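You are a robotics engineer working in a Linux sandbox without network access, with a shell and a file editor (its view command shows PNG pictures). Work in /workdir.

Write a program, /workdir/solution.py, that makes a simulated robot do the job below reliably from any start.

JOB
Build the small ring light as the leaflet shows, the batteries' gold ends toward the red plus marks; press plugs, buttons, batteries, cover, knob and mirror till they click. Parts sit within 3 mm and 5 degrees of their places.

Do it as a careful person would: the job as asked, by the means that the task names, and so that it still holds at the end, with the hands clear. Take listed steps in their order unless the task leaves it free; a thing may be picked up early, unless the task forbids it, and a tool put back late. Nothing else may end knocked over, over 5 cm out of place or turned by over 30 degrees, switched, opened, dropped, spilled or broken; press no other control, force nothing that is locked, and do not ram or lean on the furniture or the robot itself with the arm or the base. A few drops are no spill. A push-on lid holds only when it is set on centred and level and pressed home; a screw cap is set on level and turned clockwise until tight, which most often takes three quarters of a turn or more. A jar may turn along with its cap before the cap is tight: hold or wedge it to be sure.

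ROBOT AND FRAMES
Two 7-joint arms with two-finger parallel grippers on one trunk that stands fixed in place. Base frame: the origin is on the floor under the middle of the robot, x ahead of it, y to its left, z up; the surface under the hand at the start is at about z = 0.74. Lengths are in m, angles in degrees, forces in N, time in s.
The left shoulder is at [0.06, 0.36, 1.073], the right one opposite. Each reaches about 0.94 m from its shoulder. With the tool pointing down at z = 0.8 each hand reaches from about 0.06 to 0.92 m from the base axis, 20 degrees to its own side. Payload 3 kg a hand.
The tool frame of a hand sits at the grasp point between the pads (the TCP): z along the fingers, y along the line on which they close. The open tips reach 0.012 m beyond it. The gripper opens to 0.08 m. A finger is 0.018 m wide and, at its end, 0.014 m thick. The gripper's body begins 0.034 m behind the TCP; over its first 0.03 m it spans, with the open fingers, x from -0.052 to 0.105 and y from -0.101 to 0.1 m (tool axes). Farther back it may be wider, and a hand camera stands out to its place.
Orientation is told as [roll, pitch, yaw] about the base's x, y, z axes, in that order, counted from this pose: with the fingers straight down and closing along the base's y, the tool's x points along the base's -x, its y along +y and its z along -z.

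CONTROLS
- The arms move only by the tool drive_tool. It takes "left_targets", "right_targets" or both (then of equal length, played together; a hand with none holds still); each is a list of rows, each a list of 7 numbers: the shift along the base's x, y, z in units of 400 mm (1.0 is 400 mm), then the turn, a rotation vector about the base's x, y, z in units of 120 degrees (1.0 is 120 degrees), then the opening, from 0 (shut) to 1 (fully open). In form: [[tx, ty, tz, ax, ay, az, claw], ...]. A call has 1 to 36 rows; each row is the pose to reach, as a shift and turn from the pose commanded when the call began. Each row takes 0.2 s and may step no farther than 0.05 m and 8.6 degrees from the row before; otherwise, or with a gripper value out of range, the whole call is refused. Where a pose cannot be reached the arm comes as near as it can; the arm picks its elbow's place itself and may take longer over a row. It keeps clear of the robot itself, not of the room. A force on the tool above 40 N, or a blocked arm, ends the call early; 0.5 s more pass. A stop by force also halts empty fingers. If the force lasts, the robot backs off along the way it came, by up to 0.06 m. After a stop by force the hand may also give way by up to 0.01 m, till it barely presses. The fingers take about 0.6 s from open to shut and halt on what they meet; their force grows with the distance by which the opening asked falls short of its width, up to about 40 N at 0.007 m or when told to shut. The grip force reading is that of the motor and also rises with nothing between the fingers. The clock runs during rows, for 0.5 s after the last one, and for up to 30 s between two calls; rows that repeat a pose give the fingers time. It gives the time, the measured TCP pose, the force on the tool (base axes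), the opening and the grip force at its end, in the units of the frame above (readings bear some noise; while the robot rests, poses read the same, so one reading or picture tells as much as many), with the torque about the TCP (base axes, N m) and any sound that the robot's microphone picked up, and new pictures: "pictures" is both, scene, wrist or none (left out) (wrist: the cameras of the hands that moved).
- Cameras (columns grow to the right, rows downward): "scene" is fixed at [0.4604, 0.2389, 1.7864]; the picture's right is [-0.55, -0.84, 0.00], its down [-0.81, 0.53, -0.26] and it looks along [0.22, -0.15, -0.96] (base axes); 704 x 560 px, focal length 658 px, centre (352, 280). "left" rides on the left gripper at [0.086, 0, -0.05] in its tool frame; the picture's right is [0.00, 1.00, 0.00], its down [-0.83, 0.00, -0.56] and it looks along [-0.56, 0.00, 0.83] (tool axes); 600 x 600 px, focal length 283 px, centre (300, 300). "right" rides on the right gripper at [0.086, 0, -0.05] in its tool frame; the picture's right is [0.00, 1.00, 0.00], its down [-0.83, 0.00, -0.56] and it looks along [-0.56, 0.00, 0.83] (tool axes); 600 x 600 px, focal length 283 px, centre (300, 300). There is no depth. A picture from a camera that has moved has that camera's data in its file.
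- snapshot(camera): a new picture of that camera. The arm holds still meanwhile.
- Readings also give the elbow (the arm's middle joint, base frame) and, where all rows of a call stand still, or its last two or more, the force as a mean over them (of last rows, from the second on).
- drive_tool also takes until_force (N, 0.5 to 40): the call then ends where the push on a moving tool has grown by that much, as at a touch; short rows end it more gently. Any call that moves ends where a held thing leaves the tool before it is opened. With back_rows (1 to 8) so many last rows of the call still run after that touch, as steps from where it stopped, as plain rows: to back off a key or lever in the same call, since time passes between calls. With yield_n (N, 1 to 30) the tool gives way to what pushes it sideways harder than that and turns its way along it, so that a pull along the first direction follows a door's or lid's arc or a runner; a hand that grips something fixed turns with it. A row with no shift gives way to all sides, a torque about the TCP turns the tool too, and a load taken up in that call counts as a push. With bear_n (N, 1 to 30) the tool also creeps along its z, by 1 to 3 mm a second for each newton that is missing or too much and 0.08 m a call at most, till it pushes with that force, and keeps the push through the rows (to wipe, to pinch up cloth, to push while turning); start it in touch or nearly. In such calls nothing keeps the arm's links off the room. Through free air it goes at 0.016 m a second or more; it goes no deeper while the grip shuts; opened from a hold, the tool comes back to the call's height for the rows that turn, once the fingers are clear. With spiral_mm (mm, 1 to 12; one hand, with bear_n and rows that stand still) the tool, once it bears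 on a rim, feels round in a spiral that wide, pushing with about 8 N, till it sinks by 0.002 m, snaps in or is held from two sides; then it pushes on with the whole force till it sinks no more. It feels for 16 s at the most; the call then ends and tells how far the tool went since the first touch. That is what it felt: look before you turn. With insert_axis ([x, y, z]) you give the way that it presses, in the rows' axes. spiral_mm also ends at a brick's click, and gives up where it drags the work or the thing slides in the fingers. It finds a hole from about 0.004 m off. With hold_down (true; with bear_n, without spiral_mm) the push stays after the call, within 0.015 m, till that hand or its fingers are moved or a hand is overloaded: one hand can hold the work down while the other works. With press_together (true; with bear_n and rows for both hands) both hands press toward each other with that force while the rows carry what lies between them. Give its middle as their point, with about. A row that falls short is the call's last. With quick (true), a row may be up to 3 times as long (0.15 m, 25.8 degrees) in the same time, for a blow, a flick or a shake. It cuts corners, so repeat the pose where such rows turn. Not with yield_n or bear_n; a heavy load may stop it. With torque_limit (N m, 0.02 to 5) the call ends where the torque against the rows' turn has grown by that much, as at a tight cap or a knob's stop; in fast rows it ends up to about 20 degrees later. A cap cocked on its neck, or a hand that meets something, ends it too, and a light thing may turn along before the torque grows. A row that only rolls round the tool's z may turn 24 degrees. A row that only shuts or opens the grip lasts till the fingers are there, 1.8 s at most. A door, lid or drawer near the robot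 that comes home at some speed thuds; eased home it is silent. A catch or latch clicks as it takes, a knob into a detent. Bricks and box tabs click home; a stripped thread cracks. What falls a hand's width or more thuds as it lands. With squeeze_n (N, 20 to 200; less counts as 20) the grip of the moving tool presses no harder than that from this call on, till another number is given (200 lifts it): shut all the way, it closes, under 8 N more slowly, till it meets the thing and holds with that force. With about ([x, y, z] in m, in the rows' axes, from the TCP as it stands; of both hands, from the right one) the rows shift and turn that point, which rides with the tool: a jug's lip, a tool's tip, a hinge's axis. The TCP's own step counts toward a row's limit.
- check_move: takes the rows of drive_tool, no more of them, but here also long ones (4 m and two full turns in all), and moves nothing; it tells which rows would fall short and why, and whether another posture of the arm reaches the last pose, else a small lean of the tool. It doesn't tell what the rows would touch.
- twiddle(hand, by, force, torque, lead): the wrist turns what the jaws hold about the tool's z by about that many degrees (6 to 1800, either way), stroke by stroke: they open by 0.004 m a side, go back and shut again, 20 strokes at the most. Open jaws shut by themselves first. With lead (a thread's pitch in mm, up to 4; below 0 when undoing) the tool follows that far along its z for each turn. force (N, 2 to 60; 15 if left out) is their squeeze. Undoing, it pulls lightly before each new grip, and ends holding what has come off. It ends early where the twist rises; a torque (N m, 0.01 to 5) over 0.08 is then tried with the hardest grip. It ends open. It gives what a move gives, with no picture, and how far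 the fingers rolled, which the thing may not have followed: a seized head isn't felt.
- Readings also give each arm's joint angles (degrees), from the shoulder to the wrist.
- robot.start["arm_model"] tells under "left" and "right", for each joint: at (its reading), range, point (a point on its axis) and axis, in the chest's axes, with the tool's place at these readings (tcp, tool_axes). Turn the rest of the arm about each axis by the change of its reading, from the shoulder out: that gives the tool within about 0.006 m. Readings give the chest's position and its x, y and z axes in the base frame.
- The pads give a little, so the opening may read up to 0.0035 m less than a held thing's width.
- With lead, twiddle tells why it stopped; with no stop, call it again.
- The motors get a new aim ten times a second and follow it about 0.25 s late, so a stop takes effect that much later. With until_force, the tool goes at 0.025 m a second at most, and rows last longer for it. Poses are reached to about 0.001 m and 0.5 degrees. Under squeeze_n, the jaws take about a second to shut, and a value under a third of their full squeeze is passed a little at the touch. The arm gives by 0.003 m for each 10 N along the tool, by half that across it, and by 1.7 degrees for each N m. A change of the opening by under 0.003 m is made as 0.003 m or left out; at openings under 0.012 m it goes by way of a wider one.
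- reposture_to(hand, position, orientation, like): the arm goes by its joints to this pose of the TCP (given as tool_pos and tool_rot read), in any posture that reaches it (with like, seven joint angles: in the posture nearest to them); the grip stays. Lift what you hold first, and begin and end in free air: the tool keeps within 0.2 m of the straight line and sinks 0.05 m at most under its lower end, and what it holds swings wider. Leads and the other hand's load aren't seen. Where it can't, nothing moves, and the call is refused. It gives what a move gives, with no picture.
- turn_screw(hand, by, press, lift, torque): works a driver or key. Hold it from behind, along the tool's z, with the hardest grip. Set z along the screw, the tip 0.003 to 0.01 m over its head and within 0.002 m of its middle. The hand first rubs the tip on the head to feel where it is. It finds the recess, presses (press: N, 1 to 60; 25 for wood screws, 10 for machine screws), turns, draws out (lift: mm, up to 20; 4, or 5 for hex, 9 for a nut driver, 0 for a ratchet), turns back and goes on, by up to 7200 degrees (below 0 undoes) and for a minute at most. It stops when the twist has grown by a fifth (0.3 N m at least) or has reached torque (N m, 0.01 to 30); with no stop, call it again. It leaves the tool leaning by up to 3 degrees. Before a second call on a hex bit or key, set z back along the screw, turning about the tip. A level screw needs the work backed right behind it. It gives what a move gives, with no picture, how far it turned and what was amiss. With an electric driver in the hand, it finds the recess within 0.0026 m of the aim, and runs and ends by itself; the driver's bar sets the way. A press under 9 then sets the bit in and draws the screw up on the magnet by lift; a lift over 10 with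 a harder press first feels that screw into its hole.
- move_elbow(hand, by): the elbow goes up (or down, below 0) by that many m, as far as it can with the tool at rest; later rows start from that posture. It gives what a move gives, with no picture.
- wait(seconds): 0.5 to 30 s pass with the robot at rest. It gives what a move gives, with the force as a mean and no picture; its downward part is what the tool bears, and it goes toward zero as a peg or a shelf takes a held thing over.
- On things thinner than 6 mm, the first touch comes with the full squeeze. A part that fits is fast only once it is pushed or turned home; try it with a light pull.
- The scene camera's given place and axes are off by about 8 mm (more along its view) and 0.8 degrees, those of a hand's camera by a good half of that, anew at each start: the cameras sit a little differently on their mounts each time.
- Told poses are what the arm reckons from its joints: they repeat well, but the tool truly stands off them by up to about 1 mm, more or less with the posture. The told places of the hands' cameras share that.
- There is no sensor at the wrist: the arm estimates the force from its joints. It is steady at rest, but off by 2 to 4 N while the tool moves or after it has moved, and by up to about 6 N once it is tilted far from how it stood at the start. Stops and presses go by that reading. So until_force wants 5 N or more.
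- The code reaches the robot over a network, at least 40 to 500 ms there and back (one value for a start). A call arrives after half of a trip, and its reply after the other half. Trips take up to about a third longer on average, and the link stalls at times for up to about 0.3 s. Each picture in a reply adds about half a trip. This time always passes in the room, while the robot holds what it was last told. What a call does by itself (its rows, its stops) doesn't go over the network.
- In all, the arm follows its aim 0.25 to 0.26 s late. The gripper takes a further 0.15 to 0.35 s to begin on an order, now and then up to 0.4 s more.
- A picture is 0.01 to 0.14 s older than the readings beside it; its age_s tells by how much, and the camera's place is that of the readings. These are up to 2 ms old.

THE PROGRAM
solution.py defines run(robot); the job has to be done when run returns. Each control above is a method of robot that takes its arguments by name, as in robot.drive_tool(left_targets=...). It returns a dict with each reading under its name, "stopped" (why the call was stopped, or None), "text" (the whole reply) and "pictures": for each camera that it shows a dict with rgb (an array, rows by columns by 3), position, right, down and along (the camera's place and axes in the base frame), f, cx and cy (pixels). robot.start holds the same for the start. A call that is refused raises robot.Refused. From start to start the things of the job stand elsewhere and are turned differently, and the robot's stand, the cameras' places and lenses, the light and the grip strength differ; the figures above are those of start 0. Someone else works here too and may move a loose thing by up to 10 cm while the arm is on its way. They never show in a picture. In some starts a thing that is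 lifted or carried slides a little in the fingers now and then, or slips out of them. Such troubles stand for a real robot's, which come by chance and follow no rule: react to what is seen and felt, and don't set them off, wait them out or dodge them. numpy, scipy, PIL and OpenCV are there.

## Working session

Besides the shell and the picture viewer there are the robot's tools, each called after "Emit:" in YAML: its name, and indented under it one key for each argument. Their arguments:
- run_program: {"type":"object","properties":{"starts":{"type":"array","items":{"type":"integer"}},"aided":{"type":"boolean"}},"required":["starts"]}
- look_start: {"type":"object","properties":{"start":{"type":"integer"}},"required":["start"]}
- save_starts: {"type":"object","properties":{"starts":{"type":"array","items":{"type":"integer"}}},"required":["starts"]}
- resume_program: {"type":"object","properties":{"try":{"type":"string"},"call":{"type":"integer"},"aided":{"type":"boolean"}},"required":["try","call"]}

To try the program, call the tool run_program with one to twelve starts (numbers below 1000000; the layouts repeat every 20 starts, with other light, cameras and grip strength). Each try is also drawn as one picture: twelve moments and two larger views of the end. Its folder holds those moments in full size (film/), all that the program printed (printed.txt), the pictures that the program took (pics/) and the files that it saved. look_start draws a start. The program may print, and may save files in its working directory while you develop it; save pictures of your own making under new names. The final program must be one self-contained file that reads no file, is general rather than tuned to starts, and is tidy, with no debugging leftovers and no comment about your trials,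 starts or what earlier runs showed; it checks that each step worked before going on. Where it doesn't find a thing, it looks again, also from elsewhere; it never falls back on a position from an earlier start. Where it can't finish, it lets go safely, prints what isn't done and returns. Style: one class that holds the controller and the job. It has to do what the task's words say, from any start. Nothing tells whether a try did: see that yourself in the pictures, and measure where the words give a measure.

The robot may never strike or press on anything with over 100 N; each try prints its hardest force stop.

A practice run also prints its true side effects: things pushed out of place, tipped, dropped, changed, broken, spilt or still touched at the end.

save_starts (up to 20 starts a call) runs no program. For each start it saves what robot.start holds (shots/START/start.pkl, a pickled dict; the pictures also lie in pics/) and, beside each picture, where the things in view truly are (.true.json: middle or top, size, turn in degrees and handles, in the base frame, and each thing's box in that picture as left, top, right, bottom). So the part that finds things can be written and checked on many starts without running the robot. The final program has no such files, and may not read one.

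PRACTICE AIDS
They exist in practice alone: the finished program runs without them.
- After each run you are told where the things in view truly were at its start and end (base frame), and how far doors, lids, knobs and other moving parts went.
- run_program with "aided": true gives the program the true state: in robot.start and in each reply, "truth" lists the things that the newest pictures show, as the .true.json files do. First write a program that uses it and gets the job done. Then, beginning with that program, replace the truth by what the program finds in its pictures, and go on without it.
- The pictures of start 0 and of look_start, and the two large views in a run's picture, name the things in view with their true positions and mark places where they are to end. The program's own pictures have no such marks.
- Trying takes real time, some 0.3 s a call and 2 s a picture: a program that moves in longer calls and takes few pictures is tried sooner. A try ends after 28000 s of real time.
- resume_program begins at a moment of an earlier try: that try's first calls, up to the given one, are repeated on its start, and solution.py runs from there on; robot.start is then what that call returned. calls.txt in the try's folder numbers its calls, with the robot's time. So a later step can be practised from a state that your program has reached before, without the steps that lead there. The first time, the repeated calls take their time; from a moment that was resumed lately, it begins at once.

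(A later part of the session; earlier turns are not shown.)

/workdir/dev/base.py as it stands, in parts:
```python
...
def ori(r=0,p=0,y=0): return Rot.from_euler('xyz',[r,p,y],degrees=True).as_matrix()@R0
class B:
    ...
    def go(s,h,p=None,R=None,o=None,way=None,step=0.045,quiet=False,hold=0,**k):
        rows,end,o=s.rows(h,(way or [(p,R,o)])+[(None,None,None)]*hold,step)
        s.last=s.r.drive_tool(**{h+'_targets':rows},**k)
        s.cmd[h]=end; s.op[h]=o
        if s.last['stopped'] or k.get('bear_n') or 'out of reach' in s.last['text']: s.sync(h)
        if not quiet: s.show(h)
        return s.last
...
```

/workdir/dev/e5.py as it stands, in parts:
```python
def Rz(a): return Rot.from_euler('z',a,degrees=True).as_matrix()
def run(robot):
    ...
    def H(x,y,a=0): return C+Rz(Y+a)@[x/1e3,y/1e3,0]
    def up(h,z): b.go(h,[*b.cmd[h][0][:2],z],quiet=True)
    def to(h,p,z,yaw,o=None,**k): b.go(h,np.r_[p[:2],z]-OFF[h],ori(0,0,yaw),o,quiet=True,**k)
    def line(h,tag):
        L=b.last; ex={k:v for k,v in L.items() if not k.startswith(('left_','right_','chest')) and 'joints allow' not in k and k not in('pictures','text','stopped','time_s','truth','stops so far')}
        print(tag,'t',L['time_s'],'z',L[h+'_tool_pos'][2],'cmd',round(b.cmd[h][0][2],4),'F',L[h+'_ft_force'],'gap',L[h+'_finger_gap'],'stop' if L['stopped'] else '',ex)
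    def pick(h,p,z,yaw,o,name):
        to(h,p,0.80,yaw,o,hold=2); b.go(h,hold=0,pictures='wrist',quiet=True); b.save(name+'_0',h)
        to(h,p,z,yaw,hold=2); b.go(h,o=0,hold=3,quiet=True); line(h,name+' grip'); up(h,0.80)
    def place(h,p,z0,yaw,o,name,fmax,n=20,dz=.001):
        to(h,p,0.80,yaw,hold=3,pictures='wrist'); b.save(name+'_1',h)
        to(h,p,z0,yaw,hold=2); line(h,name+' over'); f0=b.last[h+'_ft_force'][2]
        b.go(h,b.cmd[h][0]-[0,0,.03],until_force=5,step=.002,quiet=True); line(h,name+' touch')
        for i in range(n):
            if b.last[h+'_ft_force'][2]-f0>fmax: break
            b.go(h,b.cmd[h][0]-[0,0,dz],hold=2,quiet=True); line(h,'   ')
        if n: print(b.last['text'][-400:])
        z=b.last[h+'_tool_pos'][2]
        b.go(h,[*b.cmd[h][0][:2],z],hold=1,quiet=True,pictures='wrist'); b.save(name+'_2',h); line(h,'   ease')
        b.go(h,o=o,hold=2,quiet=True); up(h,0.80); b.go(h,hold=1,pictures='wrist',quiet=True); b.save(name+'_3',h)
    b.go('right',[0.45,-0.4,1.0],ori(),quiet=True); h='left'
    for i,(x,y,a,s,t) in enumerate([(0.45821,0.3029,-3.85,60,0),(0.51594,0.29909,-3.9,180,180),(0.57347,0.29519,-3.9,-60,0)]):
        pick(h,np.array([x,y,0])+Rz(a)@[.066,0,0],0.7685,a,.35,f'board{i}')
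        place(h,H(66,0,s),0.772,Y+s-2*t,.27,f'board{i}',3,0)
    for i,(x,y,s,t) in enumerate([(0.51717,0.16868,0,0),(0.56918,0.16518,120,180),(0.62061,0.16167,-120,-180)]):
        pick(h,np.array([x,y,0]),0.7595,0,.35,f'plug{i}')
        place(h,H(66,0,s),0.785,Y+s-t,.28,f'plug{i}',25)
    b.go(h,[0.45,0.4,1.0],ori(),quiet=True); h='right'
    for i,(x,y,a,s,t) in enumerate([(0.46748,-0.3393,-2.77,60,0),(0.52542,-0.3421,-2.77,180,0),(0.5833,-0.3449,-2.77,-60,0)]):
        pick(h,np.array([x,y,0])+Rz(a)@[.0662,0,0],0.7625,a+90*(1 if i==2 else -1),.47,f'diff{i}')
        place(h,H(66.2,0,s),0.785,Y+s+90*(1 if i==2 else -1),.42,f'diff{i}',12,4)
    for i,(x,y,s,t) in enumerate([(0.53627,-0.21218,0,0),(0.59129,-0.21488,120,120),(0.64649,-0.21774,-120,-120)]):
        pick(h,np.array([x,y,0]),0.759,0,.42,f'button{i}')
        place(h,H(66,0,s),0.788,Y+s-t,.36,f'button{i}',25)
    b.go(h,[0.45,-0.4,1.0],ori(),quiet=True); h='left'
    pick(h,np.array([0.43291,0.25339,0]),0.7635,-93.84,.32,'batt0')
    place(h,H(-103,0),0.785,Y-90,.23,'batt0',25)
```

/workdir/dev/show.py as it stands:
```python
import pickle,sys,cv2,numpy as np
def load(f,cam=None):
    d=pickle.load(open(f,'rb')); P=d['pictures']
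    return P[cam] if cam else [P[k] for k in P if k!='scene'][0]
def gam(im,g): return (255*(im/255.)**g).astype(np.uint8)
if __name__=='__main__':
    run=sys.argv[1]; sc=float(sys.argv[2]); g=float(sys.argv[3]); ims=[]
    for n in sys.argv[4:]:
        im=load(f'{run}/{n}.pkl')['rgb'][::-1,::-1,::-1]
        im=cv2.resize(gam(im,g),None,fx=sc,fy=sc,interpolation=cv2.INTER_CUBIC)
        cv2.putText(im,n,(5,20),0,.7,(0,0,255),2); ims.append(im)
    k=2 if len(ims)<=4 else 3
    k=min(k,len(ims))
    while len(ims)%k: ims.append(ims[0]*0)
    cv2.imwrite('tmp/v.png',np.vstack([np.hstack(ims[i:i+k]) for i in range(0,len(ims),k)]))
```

View /workdir/runs/007_start11/film.png

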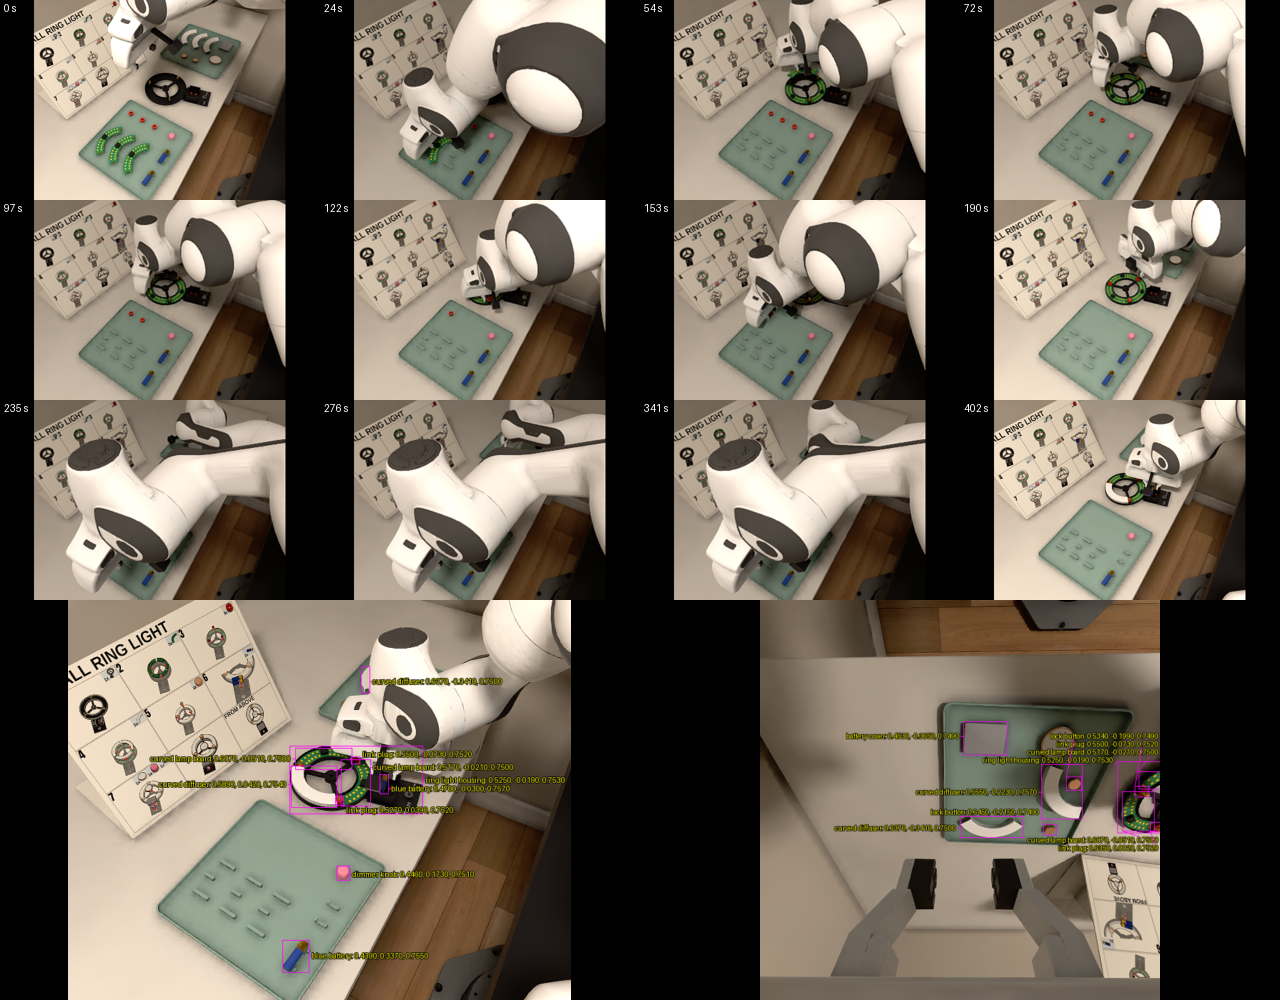

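```bash
cd /workdir; python3 - <<'E'
import pickle,glob,numpy as np
r='runs/007_start11/'
for n in 'board0_0 board0_1 board1_0 board1_1 board2_0 board2_1 plug0_0 plug0_1 plug1_1 plug2_1 diff0_0 diff0_1 diff1_0 diff1_1 batt0_0 batt0_1'.split():
    d=pickle.load(open(r+n+'.pkl','rb')); h=list(d['pictures'])[0]
    print(n,d[h+'_tool_pos'],d[h+'_tool_rot'],d[h+'_joint angles'],d[h+'_elbow'],d.get(h+" joints allow a turn about the tool's z of"))
s=pickle.load(open('shots/11/start.pkl','rb'))
import pprint; pprint.pprint(s['arm_model']['right'],width=200)
print({k:v for k,v in s.items() if k not in('pictures','arm_model','text')})
E
python3 dev/show.py runs/007_start11 1 0.7 diff0_0 diff0_1 diff0_2 diff0_3 batt0_1 batt0_3
```

```text
board0_0 [0.5241, 0.2983, 0.7996] [0.1, 0.2, -3.9] [8.2, 19.0, -0.5, 142.5, 0.4, 18.7, 3.5] [0.239, 0.3352, 1.3449] [260.0, -160.0]
board0_1 [0.5925, 0.0526, 0.8] [0.0, 0.2, 71.1] [42.0, 35.8, -12.0, 111.8, 12.9, 33.6, 92.5] [0.2578, 0.2051, 1.282] [340.0, -50.0]
board1_0 [0.5815, 0.294, 0.8] [0.1, -0.3, -3.7] [7.4, 24.7, -0.2, 131.7, -0.1, 23.2, 3.7] [0.2649, 0.334, 1.326] [250.0, -160.0]
board1_1 [0.5064, -0.0222, 0.8001] [-0.1, -0.2, -168.9] [6.4, 38.2, 33.5, 116.2, -35.4, 36.1, -105.0] [0.303, 0.2871, 1.2789] [120.0, -280.0]
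board2_0 [0.6397, 0.2908, 0.8004] [-0.2, 0.0, -4.0] [6.2, 31.2, 0.6, 119.2, -0.2, 29.6, 2.8] [0.2928, 0.3339, 1.3001] [250.0, -150.0]
board2_1 [0.6146, -0.0599, 0.8004] [0.2, 0.0, -48.6] [27.6, 47.0, 11.2, 90.5, -12.1, 43.6, -4.4] [0.306, 0.213, 1.229] [220.0, -150.0]
plug0_0 [0.5166, 0.1686, 0.8001] [-0.3, -0.2, -0.2] [20.7, 21.6, 1.8, 137.7, -1.2, 20.5, 23.3] [0.24, 0.2891, 1.3361] [270.0, -140.0]
plug0_1 [0.635, 0.0026, 0.7996] [-0.2, -0.2, 11.1] [31.8, 43.4, 0.1, 96.4, -0.1, 40.0, 43.1] [0.2952, 0.2138, 1.2459] [280.0, -100.0]
plug1_1 [0.5272, 0.0396, 0.7999] [0.0, 0.3, -48.5] [21.8, 30.1, 11.8, 122.4, -12.5, 28.9, -5.5] [0.2663, 0.259, 1.3059] [230.0, -170.0]
plug2_1 [0.5496, -0.0727, 0.7999] [0.0, -0.2, 71.0] [51.4, 40.7, -10.5, 102.3, 10.9, 38.1, 105.7] [0.239, 0.1598, 1.26] [350.0, -30.0]
diff0_0 [0.5333, -0.3422, 0.7995] [-0.1, -0.1, -92.6] [3.6, 19.6, -1.3, 141.5, 1.2, 19.1, 93.9] [0.2431, -0.3501, 1.343] [70.0, -350.0]
diff0_1 [0.5921, 0.053, 0.8001] [0.0, -0.1, -18.7] [24.4, 44.2, 14.9, 96.8, -16.0, 41.0, 66.1] [0.3041, -0.226, 1.244] [90.0, -300.0]
diff1_0 [0.591, -0.346, 0.7994] [0.1, 0.0, -92.8] [4.3, 25.5, -2.5, 130.4, 2.6, 24.0, 92.6] [0.2701, -0.3479, 1.323] [60.0, -340.0]
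diff1_1 [0.5608, -0.2294, 0.7998] [-0.2, 0.3, -152.3] [91.4, 81.2, -78.1, 126.2, 90.2, 75.2, 118.4] [0.1329, -0.0431, 1.1051] [0.0, -320.0]
batt0_0 [0.4328, 0.2535, 0.8007] [0.1, 0.2, -93.8] [41.3, 12.2, -20.7, 156.7, 19.5, 12.4, -91.8] [0.1859, 0.2881, 1.3652] [180.0, -240.0]
batt0_1 [0.4697, -0.0304, 0.8001] [0.1, -0.1, -79.0] [66.2, 31.5, -21.2, 122.3, 22.4, 29.7, -50.7] [0.1798, 0.161, 1.3019] [210.0, -140.0]
{'at': [5.99, -26.45, 4.47, 147.43, 2.29, 58.93, 8.75],
 'axis': [[0.0, 0.0, 1.0], [-0.1044, 0.9945, 0.0], [-0.4429, -0.0465, 0.8953], [-0.1735, 0.9842, -0.0347], [0.8468, 0.1311, -0.5156], [-0.1532, 0.9882, -0.0005], [0.0007, -0.0004, -1.0]],
 'point': [[0.06, -0.36, 0.0], [0.06, -0.36, 0.0], [-0.08, -0.3747, 0.2829], [-0.0074, -0.3606, 0.3196], [0.3592, -0.3005, 0.1922], [0.3592, -0.3005, 0.1922], [0.4463, -0.287, 0.0853]],
 'range': [[-164.0, 164.0], [-99.0, 99.0], [-164.0, 164.0], [6.0, 174.0], [-164.0, 164.0], [-33.0, 179.0], [-209.0, 119.0]],
 'slides': [False, False, False, False, False, False, False],
 'tcp': [0.4463, -0.2871, -0.0147],
 'tool_axes': [[-1.0, -0.0011, -0.0007], [-0.0011, 1.0, -0.0004], [0.0007, -0.0004, -1.0]]}
{'stopped': None, 'time_s': 0.0, 'left_tool_pos': [0.5536, 0.1451, 1.041], 'left_tool_rot': [0.0, 0.0, 0.1], 'left_ft_force': [0.0, 0.0, 0.0], 'left_wrist_torque': [0.0, 0.0, 0.0], 'left_finger_gap': 0.08, 'left_finger_force': 0.1, 'left_joint angles': [18.4, 0.2, 5.1, 122.9, 0.0, 56.9, 23.6], 'left_elbow': [0.1369, 0.327, 1.3888], 'right_tool_pos': [0.4464, -0.287, 1.0584], 'right_tool_rot': [0.0, 0.0, 0.1], 'right_ft_force': [0.0, 0.0, 0.0], 'right_wrist_torque': [0.0, 0.0, 0.0], 'right_finger_gap': 0.08, 'right_finger_force': 0.0, 'right_joint angles': [6.0, -26.4, 4.5, 147.4, 2.3, 58.9, 8.8], 'right_elbow': [-0.0071, -0.3609, 1.3927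], 'chest position': [-0.0001, 0.0, 1.073], 'chest axes': [[1.0, 0.0, 0.0], [0.0, 1.0, 0.0], [0.0, 0.0, 1.0]]}
```

View /workdir/tmp/v.png

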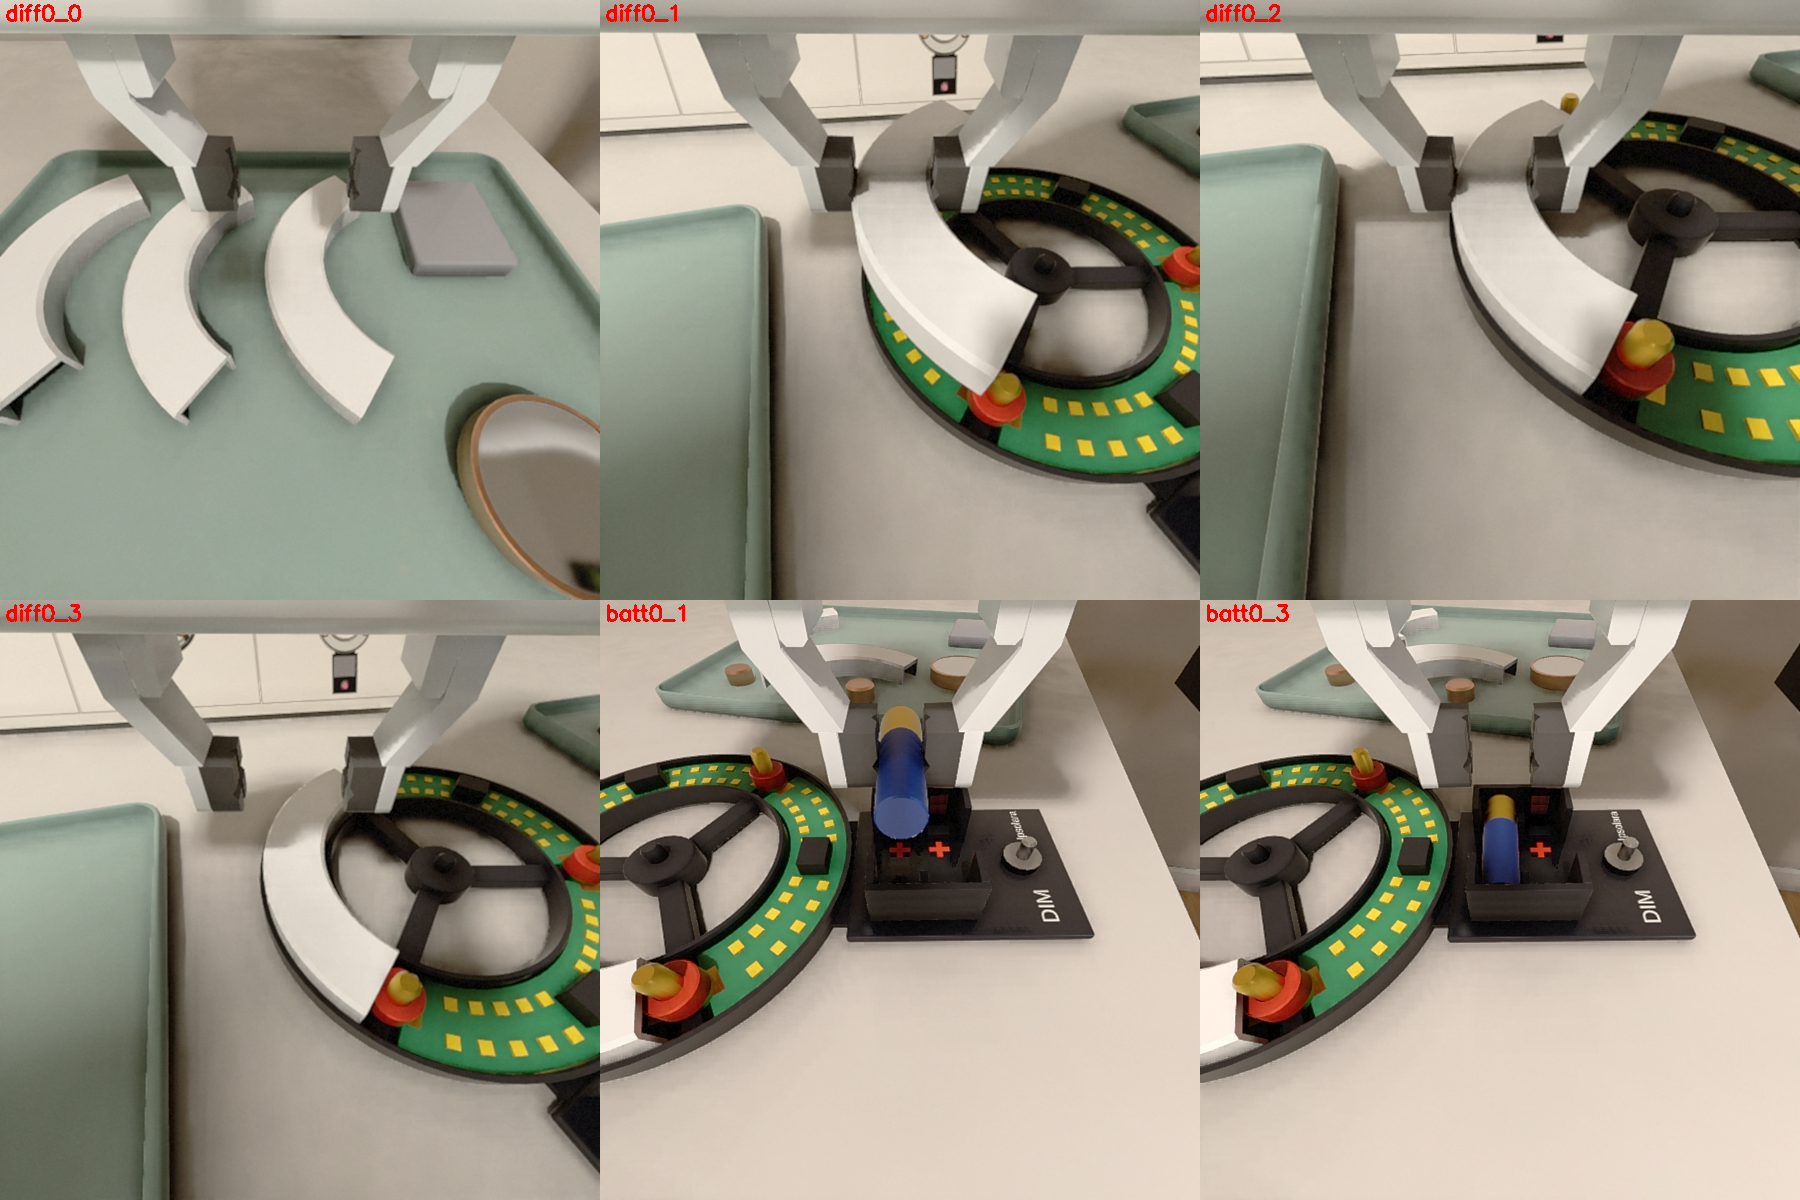

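```bash
cd /workdir; sed -n '1,3p;135,175p' runs/007_start11/calls.txt | cut -c1-200
```

```text
1 1.2 s drive_tool
2 3.7 s drive_tool
3 4.5 s drive_tool
135 197.7 s drive_tool
136 198.5 s drive_tool
137 199.9 s drive_tool
138 201.7 s drive_tool
139 202.5 s drive_tool
140 205.8 s drive_tool
141 207.1 s drive_tool
142 210.1 s drive_tool
143 211.3 s drive_tool
144 212.6 s drive_tool
145 213.8 s drive_tool
146 215.1 s drive_tool
147 216.1 s drive_tool
148 218.0 s drive_tool
149 218.9 s drive_tool
150 219.9 s drive_tool
151 223.0 s drive_tool
152 223.9 s drive_tool
153 225.2 s drive_tool
154 227.0 s drive_tool
155 227.9 s drive_tool
156 230.5 s drive_tool
157 231.5 s drive_tool
158 235.5 s drive_tool
159 236.7 s drive_tool
160 238.0 s drive_tool
161 239.2 s drive_tool
162 240.4 s drive_tool
163 241.5 s drive_tool
164 243.3 s drive_tool
165 244.1 s drive_tool
166 245.2 s drive_tool
167 246.6 s drive_tool
168 247.4 s drive_tool
169 248.4 s drive_tool
170 250.6 s drive_tool
171 251.4 s drive_tool
172 252.3 s drive_tool
173 253.2 s drive_tool
174 256.7 s drive_tool
175 257.9 s drive_tool
```

```bash
cd /workdir; python3 - <<'E'
s=open('dev/e5.py').read()
s=s[:s.index("    b.go('right',[0.45,-0.4,1.0]")]
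s=s.replace("    def to(h,p,z,yaw,o=None,**k): b.go(h,np.r_[p[:2],z]-OFF[h],ori(0,0,yaw),o,quiet=True,**k)\n","""    YW={h:b.last[h+'_tool_rot'][2] for h in('left','right')}
    def to(h,p,z,yaw,o=None,**k):
        q=np.r_[p[:2],z]-OFF[h]
        if abs(yaw-YW[h])>150: b.go(h,(q+b.cmd[h][0])/2,ori(0,0,(yaw+YW[h])/2),o,quiet=True)
        b.go(h,q,ori(0,0,yaw),o,quiet=True,**k); YW[h]=yaw
        assert 'out of reach' not in b.last['text'],b.last['text']
""")
s=s.replace("""        b.go(h,b.cmd[h][0]-[0,0,.03],until_force=5,step=.002,quiet=True); line(h,name+' touch')\n""","")
s=s.replace("line(h,'   ')\n","line(h,'   ')\n            if 'heard' in b.last: fmax=min(fmax,b.last[h+'_ft_force'][2]-f0+4)\n").replace("        if n: print(b.last['text'][-400:])\n","").replace("n=20","n=40")
s+='''    h='right'
    for i,(x,y,a,s,t) in enumerate([(0.46748,-0.3393,-2.77,60,0),(0.52542,-0.3421,-2.77,180,-90),(0.5833,-0.3449,-2.77,-60,90)]):
        if i==0: continue
        pick(h,np.array([x,y,0])+Rz(a)@[.0662,0,0],0.7625,a+t,.47,f'diff{i}')
        place(h,H(66.2,0,s),0.772,Y+s+t,.42,f'diff{i}',6)
    for i,(x,y,s,t) in enumerate([(0.53627,-0.21218,0,0),(0.59129,-0.21488,120,120),(0.64649,-0.21774,-120,-120)]):
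        pick(h,np.array([x,y,0]),0.759,0,.42,f'button{i}')
        place(h,H(66,0,s),0.783,Y+s-t,.36,f'button{i}',28)
    b.go(h,[0.45,-0.4,1.0],ori(),quiet=True); YW[h]=0; h='left'
    pick(h,np.array([0.43291,0.25339,0]),0.7645,-93.84,.32,'batt0')
    place(h,H(-103,0),0.778,Y-90,.23,'batt0',25)
    pick(h,np.array([0.43863,0.338,0]),0.7645,-93.84,.32,'batt1')
    place(h,H(-121,0),0.781,Y-90,.23,'batt1',3)
    b.go(h,o=0,hold=2,quiet=True)
    place(h,H(-121,0),0.784,Y-90,0,'batt1p',25)
    b.go(h,[0.45,0.4,1.0],ori(),quiet=True); YW[h]=0; h='right'
    pick(h,np.array([0.46087,-0.25657,0]),0.759,0,.8,'mirror')
    place(h,H(0,0),0.777,Y,.72,'mirror',28)
    b.go(h,[0.45,-0.4,1.0],ori(),quiet=True); YW[h]=0; h='left'
    pick(h,np.array([0.44632,0.17353,0]),0.761,0,.42,'knob')
    place(h,H(-156.1,0),0.778,Y,.36,'knob',28)
    b.go(h,[0.45,0.4,1.0],ori(),quiet=True); YW[h]=0; h='right'
    pick(h,np.array([0.45321,-0.37157,0]),0.759,-2.83,1,'cover')
    place(h,H(-112,0),0.783,Y,.92,'cover',30)
    b.go(h,[0.45,-0.4,1.0],ori(),quiet=True)
'''
open('dev/e6.py','w').write(s)
E
cat dev/base.py dev/e6.py > solution.py
```

```text
(no output)
```

Emit:
resume_program:
  try: "007_start11"
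  call: 150

```text
start 11: the program ran to its end; ended at 597 s after 275 calls; force stops 0; side effects: none; picture: runs/008_start11/film.png
truly, at the start (base frame, m): ring light housing middle [0.525, -0.019, 0.753], turned -79.0 degrees; curved lamp board middle [0.628, 0.29, 0.757], turned -94.0 degrees; curved diffuser middle [0.637, -0.348, 0.75], turned -93.0 degrees; curved lamp board middle [0.57, 0.295, 0.757], turned -94.0 degrees; curved diffuser middle [0.579, -0.345, 0.75], turned -93.0 degrees; curved lamp board middle [0.512, 0.299, 0.757], turned -94.0 degrees; curved diffuser middle [0.521, -0.342, 0.75], turned -93.0 degrees; link plug middle [0.62, 0.161, 0.748], turned -94.0 degrees; lock button middle [0.645, -0.219, 0.749], turned -93.0 degrees; link plug middle [0.568, 0.164, 0.748], turned -94.0 degrees; lock button middle [0.59, -0.216, 0.749], turned -93.0 degrees; link plug middle [0.517, 0.168, 0.748], turned -94.0 degrees; lock button middle [0.535, -0.213, 0.749], turned -93.0 degrees; blue battery middle [0.438, 0.337, 0.755], turned -94.0 degrees; blue battery middle [0.432, 0.252, 0.755], turned -94.0 degrees; battery cover middle [0.452, -0.372, 0.749], turned -93.0 degrees
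truly, at the end (base frame, m): ring light housing middle [0.526, -0.019, 0.753], turned -79.0 degrees; curved diffuser middle [0.607, -0.052, 0.754], turned -140.0 degrees; curved diffuser middle [0.517, -0.02, 0.754], turned 100.0 degrees; curved diffuser middle [0.589, 0.042, 0.754], turned -19.0 degrees; link plug middle [0.55, -0.073, 0.752], turned -59.0 degrees; lock button middle [0.55, -0.073, 0.766], turned -82.0 degrees; lock button middle [0.528, 0.039, 0.766], turned -82.0 degrees; link plug middle [0.636, 0.002, 0.752], turned -83.0 degrees; lock button middle [0.636, 0.002, 0.766], turned -82.0 degrees; blue battery middle [0.452, -0.034, 0.757], turned -79.0 degrees; blue battery middle [0.47, -0.03, 0.757], turned -79.0 degrees; dimmer knob middle [0.418, -0.04, 0.757], turned -83.0 degrees; small round mirror middle [0.571, -0.01, 0.757], turned -82.0 degrees; right ring light part tray middle [0.547, -0.301, 0.746], turned -93.0 degrees; left ring light part tray middle [0.532, 0.255, 0.746], turned -94.0 degrees
 0.6] gap 0.0202  {}
knob over t 530.8 z 0.777 cmd 0.778 F [-2.3, 0.9, 1.0] gap 0.0202  {}
    t 532.1 z 0.7771 cmd 0.777 F [-2.4, 1.0, 1.0] gap 0.0202  {}
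    t 533.3 z 0.7762 cmd 0.776 F [-2.6, 1.4, 1.4] gap 0.0202  {}
    t 534.6 z 0.7747 cmd 0.775 F [-2.4, 1.1, 0.6] gap 0.0202  {}
    t 535.8 z 0.774 cmd 0.774 F [-2.6, 0.5, 1.3] gap 0.0202  {}
    t 537.1 z 0.7737 cmd 0.773 F [-2.6, 0.1, 3.4] gap 0.0202  {}
    t 538.3 z 0.7715 cmd 0.772 F [-2.5, 0.8, 2.1] gap 0.0202  {}
    t 539.5 z 0.7706 cmd 0.771 F [-1.8, 0.4, 2.1] gap 0.0202  {}
    t 540.8 z 0.7695 cmd 0.77 F [-2.2, 0.9, 1.7] gap 0.0202  {}
    t 542.0 z 0.7688 cmd 0.769 F [-1.6, 1.0, 0.7] gap 0.0202  {}
    t 543.3 z 0.7679 cmd 0.768 F [-0.6, 1.0, 0.7] gap 0.0202  {}
    t 544.5 z 0.7679 cmd 0.767 F [-1.0, 1.1, 2.8] gap 0.0202  {}
    t 545.8 z 0.7679 cmd 0.766 F [-1.3, 1.6, 5.3] gap 0.0202  {}
    t 547.0 z 0.7678 cmd 0.765 F [-0.9, 0.8, 7.0] gap 0.0202  {}
    t 548.2 z 0.7678 cmd 0.764 F [-1.5, 1.4, 9.4] gap 0.0202  {}
    t 549.5 z 0.7677 cmd 0.763 F [-2.2, 2.0, 11.9] gap 0.0202  {}
    t 550.7 z 0.7677 cmd 0.762 F [-3.0, 2.9, 14.4] gap 0.0202  {}
    t 552.0 z 0.767 cmd 0.761 F [-4.1, 4.0, 15.0] gap 0.0202  {'heard': 'snap'}
    t 553.2 z 0.767 cmd 0.76 F [-4.0, 4.0, 14.8] gap 0.0202  {}
    t 554.5 z 0.7669 cmd 0.759 F [-5.8, 6.8, 20.0] gap 0.0202  {}
   ease t 555.5 z 0.7669 cmd 0.7669 F [-0.7, 2.0, 0.9] gap 0.0202  {}
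cover grip t 568.3 z 0.7592 cmd 0.759 F [-1.2, -1.0, 0.1] gap 0.0634  {}
cover over t 573.3 z 0.7834 cmd 0.783 F [0.0, -0.7, 0.4] gap 0.0632  {}
    t 574.5 z 0.7822 cmd 0.782 F [-0.2, 0.0, 0.3] gap 0.0632  {}
    t 575.8 z 0.7812 cmd 0.781 F [0.3, -1.2, 0.0] gap 0.0632  {}
    t 577.0 z 0.7802 cmd 0.78 F [0.3, -1.7, 0.5] gap 0.0632  {}
    t 578.3 z 0.7797 cmd 0.779 F [-0.1, -1.8, 2.9] gap 0.0632  {}
    t 579.5 z 0.7796 cmd 0.778 F [-0.2, -1.9, 3.8] gap 0.0632  {}
    t 580.8 z 0.7791 cmd 0.777 F [-1.0, -2.4, 5.9] gap 0.0632  {}
    t 582.0 z 0.779 cmd 0.776 F [-2.2, -3.3, 8.7] gap 0.0632  {}
    t 583.2 z 0.7789 cmd 0.775 F [-2.9, -3.9, 11.4] gap 0.0632  {}
    t 584.5 z 0.7788 cmd 0.774 F [-3.7, -4.7, 13.8] gap 0.0632  {}
    t 585.7 z 0.7788 cmd 0.773 F [-3.7, -4.6, 13.8] gap 0.0632  {}
    t 587.0 z 0.7778 cmd 0.772 F [-5.9, -3.1, 14.8] gap 0.0632  {'heard': 'snap'}
    t 588.2 z 0.7778 cmd 0.771 F [-4.5, -4.5, 17.0] gap 0.0632  {}
    t 589.5 z 0.7777 cmd 0.77 F [-5.3, -5.3, 19.5] gap 0.0632  {}
   ease t 590.5 z 0.7778 cmd 0.7777 F [-0.4, -1.0, 2.0] gap 0.0632  {}
```

```bash
cd /workdir; grep -E '^(board|plug|diff|button|batt|mirror|knob|    t|   ease)' runs/008_start11/printed.txt | sed -e "s/'stopped in row.*//" -e 's/ t [0-9.]* / /' -e 's/{}//' | awk '/button2 grip/{s=1} /batt0 grip/{s=0} /knob grip/{s=1} !s' | cut -c1-100
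```

```text
diff1 grip z 0.7628 cmd 0.7625 F [-0.7, -1.0, 0.6] gap 0.0248  
diff1 over z 0.7723 cmd 0.772 F [-0.1, -2.2, 0.2] gap 0.0248  
    z 0.7711 cmd 0.771 F [0.6, -1.9, 0.2] gap 0.0248  
    z 0.7701 cmd 0.77 F [0.7, -0.8, 0.8] gap 0.0248  
    z 0.7694 cmd 0.769 F [1.2, -0.4, 0.1] gap 0.0248  
    z 0.7681 cmd 0.768 F [-0.1, -0.9, 0.4] gap 0.0248  
    z 0.7671 cmd 0.767 F [0.2, -1.1, 1.2] gap 0.0248  
    z 0.7664 cmd 0.766 F [0.0, -0.4, 2.4] gap 0.0248  
    z 0.7663 cmd 0.765 F [-0.1, -0.9, 4.0] gap 0.0248  
    z 0.7662 cmd 0.764 F [-0.4, -1.5, 5.9] gap 0.0248  
    z 0.7662 cmd 0.763 F [-0.5, -1.4, 7.6] gap 0.0248  
   ease z 0.7664 cmd 0.7662 F [0.7, -0.5, 1.6] gap 0.0248  
diff2 grip z 0.7626 cmd 0.7625 F [-0.2, -0.7, 0.1] gap 0.0248  
diff2 over z 0.7724 cmd 0.772 F [1.1, -1.0, -0.1] gap 0.0248  
    z 0.7713 cmd 0.771 F [0.3, -2.5, 0.2] gap 0.0248  
    z 0.7706 cmd 0.77 F [-0.8, -1.9, 0.3] gap 0.0248  
    z 0.7696 cmd 0.769 F [-0.3, -0.8, 0.3] gap 0.0248  
    z 0.7685 cmd 0.768 F [0.3, -0.9, 0.4] gap 0.0248  
    z 0.7674 cmd 0.767 F [0.1, -1.4, -0.1] gap 0.0248  
    z 0.7666 cmd 0.766 F [-0.5, -1.4, 0.9] gap 0.0248  
    z 0.7665 cmd 0.765 F [-0.6, -1.4, 3.1] gap 0.0248  
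    z 0.7664 cmd 0.764 F [-0.9, -2.0, 5.3] gap 0.0248  
    z 0.7663 cmd 0.763 F [-2.0, -2.7, 7.5] gap 0.0248  
   ease z 0.7666 cmd 0.7663 F [0.3, -2.0, 2.3] gap 0.0248  
button0 grip z 0.7598 cmd 0.759 F [-0.1, -1.1, 0.2] gap 0.0211  
button0 over z 0.7839 cmd 0.783 F [-0.3, -0.3, 0.6] gap 0.0211  
    z 0.7825 cmd 0.782 F [0.3, -1.3, -0.4] gap 0.0211  
    z 0.7816 cmd 0.781 F [0.4, -0.8, 0.0] gap 0.0211  
    z 0.7806 cmd 0.78 F [-1.1, -1.4, 0.7] gap 0.0211  
    z 0.7801 cmd 0.779 F [-1.4, -1.5, 1.1] gap 0.0211  
    z 0.7789 cmd 0.778 F [0.2, -1.1, 0.7] gap 0.0211  
    z 0.7781 cmd 0.777 F [0.1, -1.4, 1.4] gap 0.0211  
    z 0.778 cmd 0.776 F [-0.9, -1.9, 4.4] gap 0.0211  
    z 0.7779 cmd 0.775 F [-1.9, -2.7, 6.6] gap 0.0211  
    z 0.7779 cmd 0.774 F [-1.9, -2.6, 6.5] gap 0.0211  
    z 0.7779 cmd 0.773 F [-2.7, -3.1, 8.5] gap 0.0211  
    z 0.7769 cmd 0.772 F [-3.6, -2.9, 9.7] gap 0.0211  {'heard': 'snap'}
    z 0.7769 cmd 0.771 F [-3.6, -2.9, 11.3] gap 0.0211  
    z 0.7769 cmd 0.77 F [-4.2, -3.4, 13.3] gap 0.0211  
    z 0.7769 cmd 0.769 F [-5.1, -4.0, 15.2] gap 0.0211  
   ease z 0.777 cmd 0.7769 F [0.2, -0.6, 1.4] gap 0.0211  
button1 grip z 0.7592 cmd 0.759 F [1.3, -1.3, 0.9] gap 0.0211  
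button1 over z 0.7836 cmd 0.783 F [-0.3, -0.9, 1.0] gap 0.0211  
    z 0.7827 cmd 0.782 F [0.4, -0.9, 0.1] gap 0.0211  
    z 0.7816 cmd 0.781 F [0.3, -1.1, 0.2] gap 0.0211  
    z 0.7807 cmd 0.78 F [0.0, -1.3, 0.1] gap 0.0211  
    z 0.7802 cmd 0.779 F [-0.2, -1.7, 1.7] gap 0.0211  
    z 0.778 cmd 0.778 F [0.4, -1.0, 0.5] gap 0.0211  
    z 0.7776 cmd 0.777 F [-1.4, -1.3, 2.4] gap 0.0211  
    z 0.7776 cmd 0.776 F [-1.4, -1.2, 3.1] gap 0.0211  
    z 0.7775 cmd 0.775 F [-1.9, -1.7, 5.1] gap 0.0211  
    z 0.7775 cmd 0.774 F [-2.8, -2.5, 7.4] gap 0.0211  
    z 0.7773 cmd 0.773 F [-3.5, -3.3, 9.3] gap 0.0211  
    z 0.7767 cmd 0.772 F [-3.4, -3.9, 9.7] gap 0.0211  {'heard': 'snap'}
    z 0.7767 cmd 0.771 F [-4.2, -4.4, 12.1] gap 0.0211  
    z 0.7767 cmd 0.77 F [-4.9, -5.2, 14.1] gap 0.0211  
   ease z 0.7767 cmd 0.7767 F [-0.7, -1.4, 1.4] gap 0.0211  
batt0 grip z 0.7644 cmd 0.7645 F [-1.4, 0.8, 1.7] gap 0.0132  
batt0 over z 0.7776 cmd 0.778 F [-1.6, 1.3, 1.1] gap 0.0132  
    z 0.7766 cmd 0.777 F [-1.7, 1.8, 0.7] gap 0.0132  
    z 0.7761 cmd 0.776 F [-2.8, 1.8, 1.9] gap 0.0132  
    z 0.7749 cmd 0.775 F [-2.5, 2.5, 1.0] gap 0.0132  
    z 0.7739 cmd 0.774 F [-1.9, 2.0, 0.7] gap 0.0132  
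    z 0.7728 cmd 0.773 F [-0.6, 2.0, 0.3] gap 0.0132  
    z 0.7722 cmd 0.772 F [-1.0, 2.0, 1.9] gap 0.0132  
    z 0.7718 cmd 0.771 F [-1.1, 2.0, 2.8] gap 0.0132  
    z 0.7707 cmd 0.77 F [-1.5, 2.2, 4.3] gap 0.0132  
    z 0.7704 cmd 0.769 F [-0.8, 3.0, 5.3] gap 0.0132  
    z 0.7702 cmd 0.768 F [-0.9, 3.3, 5.9] gap 0.0132  
    z 0.7686 cmd 0.767 F [-0.4, 3.4, 4.4] gap 0.0132  
    z 0.768 cmd 0.766 F [-0.4, 3.2, 6.3] gap 0.0132  
    z 0.768 cmd 0.765 F [-1.4, 3.9, 9.5] gap 0.0132  
    z 0.7679 cmd 0.764 F [-2.0, 4.3, 11.9] gap 0.0132  
    z 0.7671 cmd 0.763 F [-2.0, 4.7, 12.7] gap 0.0132  {'heard': 'snap'}
    z 0.7664 cmd 0.762 F [-1.8, 4.9, 13.1] gap 0.0132  
    z 0.7659 cmd 0.761 F [-1.8, 5.0, 13.7] gap 0.0132  
    z 0.7654 cmd 0.76 F [-2.2, 5.5, 15.5] gap 0.0132  
    z 0.7653 cmd 0.759 F [-2.5, 6.1, 16.7] gap 0.0132  
    z 0.7652 cmd 0.758 F [-3.2, 7.1, 19.4] gap 0.0132  
   ease z 0.7653 cmd 0.7652 F [1.1, 2.5, 3.0] gap 0.0132  
batt1 grip z 0.765 cmd 0.7645 F [-1.8, 0.9, 1.3] gap 0.0132  
batt1 over z 0.7807 cmd 0.781 F [-2.3, 1.6, 0.7] gap 0.0132  
    z 0.7798 cmd 0.78 F [-1.7, 1.4, 0.6] gap 0.0132  
    z 0.7787 cmd 0.779 F [-3.0, 0.2, 0.4] gap 0.0132  
    z 0.7777 cmd 0.778 F [-3.2, 1.2, 1.3] gap 0.0132  
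    z 0.7766 cmd 0.777 F [-2.6, 0.8, 0.8] gap 0.0132  
    z 0.7765 cmd 0.776 F [-2.6, 0.8, 3.2] gap 0.0132  
    z 0.7764 cmd 0.775 F [-3.1, 1.7, 6.1] gap 0.0131  
   ease z 0.7765 cmd 0.7764 F [-2.5, 0.7, 1.4] gap 0.0132  
batt1p over z 0.7841 cmd 0.784 F [-2.5, -0.2, 1.5] gap 0.0  
    z 0.7831 cmd 0.783 F [-2.6, -0.3, 1.7] gap 0.0  
    z 0.7826 cmd 0.782 F [-2.6, -0.8, 3.3] gap 0.0  
    z 0.7821 cmd 0.781 F [-3.0, -0.5, 5.1] gap 0.0  
    z 0.781 cmd 0.78 F [-2.7, 0.1, 5.7] gap 0.0  
    z 0.7806 cmd 0.779 F [-2.8, 0.7, 6.5] gap 0.0  
    z 0.7791 cmd 0.778 F [-2.9, 0.8, 4.8] gap 0.0  
    z 0.7784 cmd 0.777 F [-2.9, 1.1, 5.4] gap 0.0  
    z 0.7771 cmd 0.776 F [-2.9, 0.9, 5.1] gap 0.0  {'heard': 'snap'}
    z 0.7765 cmd 0.775 F [-2.7, 1.0, 4.8] gap 0.0  
    z 0.7764 cmd 0.774 F [-3.1, 1.4, 6.2] gap 0.0  
    z 0.7763 cmd 0.773 F [-3.8, 2.3, 8.8] gap 0.0  
    z 0.7762 cmd 0.772 F [-4.3, 3.0, 11.2] gap 0.0  
   ease z 0.7766 cmd 0.7762 F [-2.1, -0.3, 1.8] gap 0.0  
mirror grip z 0.759 cmd 0.759 F [0.1, -1.2, 0.4] gap 0.0491  
mirror over z 0.7773 cmd 0.777 F [-0.1, -1.1, 0.2] gap 0.0491  
    z 0.7763 cmd 0.776 F [0.2, -0.6, 0.3] gap 0.0491  
    z 0.7749 cmd 0.775 F [-0.2, -0.9, 0.8] gap 0.0491  
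    z 0.7742 cmd 0.774 F [0.2, -0.8, 0.1] gap 0.0491  
    z 0.7732 cmd 0.773 F [0.6, -1.7, -0.1] gap 0.0491  
    z 0.772 cmd 0.772 F [0.7, -2.1, 0.1] gap 0.0491  
    z 0.7709 cmd 0.771 F [0.4, -1.7, 0.7] gap 0.0491  
    z 0.7699 cmd 0.77 F [-0.1, -1.6, 1.0] gap 0.0491  
    z 0.7691 cmd 0.769 F [0.0, -1.1, 1.0] gap 0.0491  
    z 0.7683 cmd 0.768 F [0.6, -1.0, 1.2] gap 0.0491  
    z 0.7683 cmd 0.767 F [0.1, -1.0, 3.1] gap 0.0491  
    z 0.7682 cmd 0.766 F [-0.6, -1.8, 5.3] gap 0.0491  
    z 0.7682 cmd 0.765 F [-1.5, -2.5, 7.4] gap 0.0491  
    z 0.7682 cmd 0.764 F [-2.4, -3.3, 9.5] gap 0.0491  
    z 0.7681 cmd 0.763 F [-3.3, -3.8, 11.9] gap 0.0491  
    z 0.7681 cmd 0.762 F [-4.1, -4.5, 14.0] gap 0.0491  
    z 0.768 cmd 0.761 F [-5.0, -5.1, 16.3] gap 0.0491  
    z 0.768 cmd 0.76 F [-5.7, -5.8, 18.4] gap 0.0491  
    z 0.7679 cmd 0.759 F [-6.5, -6.3, 20.3] gap 0.0491  
    z 0.7678 cmd 0.758 F [-6.3, -6.1, 20.1] gap 0.0491  
    z 0.7665 cmd 0.757 F [-7.4, -7.0, 21.0] gap 0.0491  {'heard': 'snap'}
    z 0.7664 cmd 0.756 F [-8.1, -7.6, 22.9] gap 0.0491  
    z 0.7655 cmd 0.755 F [-8.1, -8.0, 23.8] gap 0.0491  
    z 0.7654 cmd 0.754 F [-6.8, -7.1, 24.4] gap 0.0491  
    z 0.7649 cmd 0.753 F [-6.4, -8.2, 24.9] gap 0.0491  
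    z 0.7649 cmd 0.752 F [-7.5, -8.8, 26.4] gap 0.0491  
   ease z 0.7649 cmd 0.7649 F [1.6, -0.8, 1.0] gap 0.0491  
```

```bash
cd /workdir; python3 dev/show.py runs/008_start11 0.85 0.7 button1_1 button2_3 batt1_1 batt1_3 batt1p_3 mirror_1 knob_1 cover_1 cover_3
```

```text
(no output)
```

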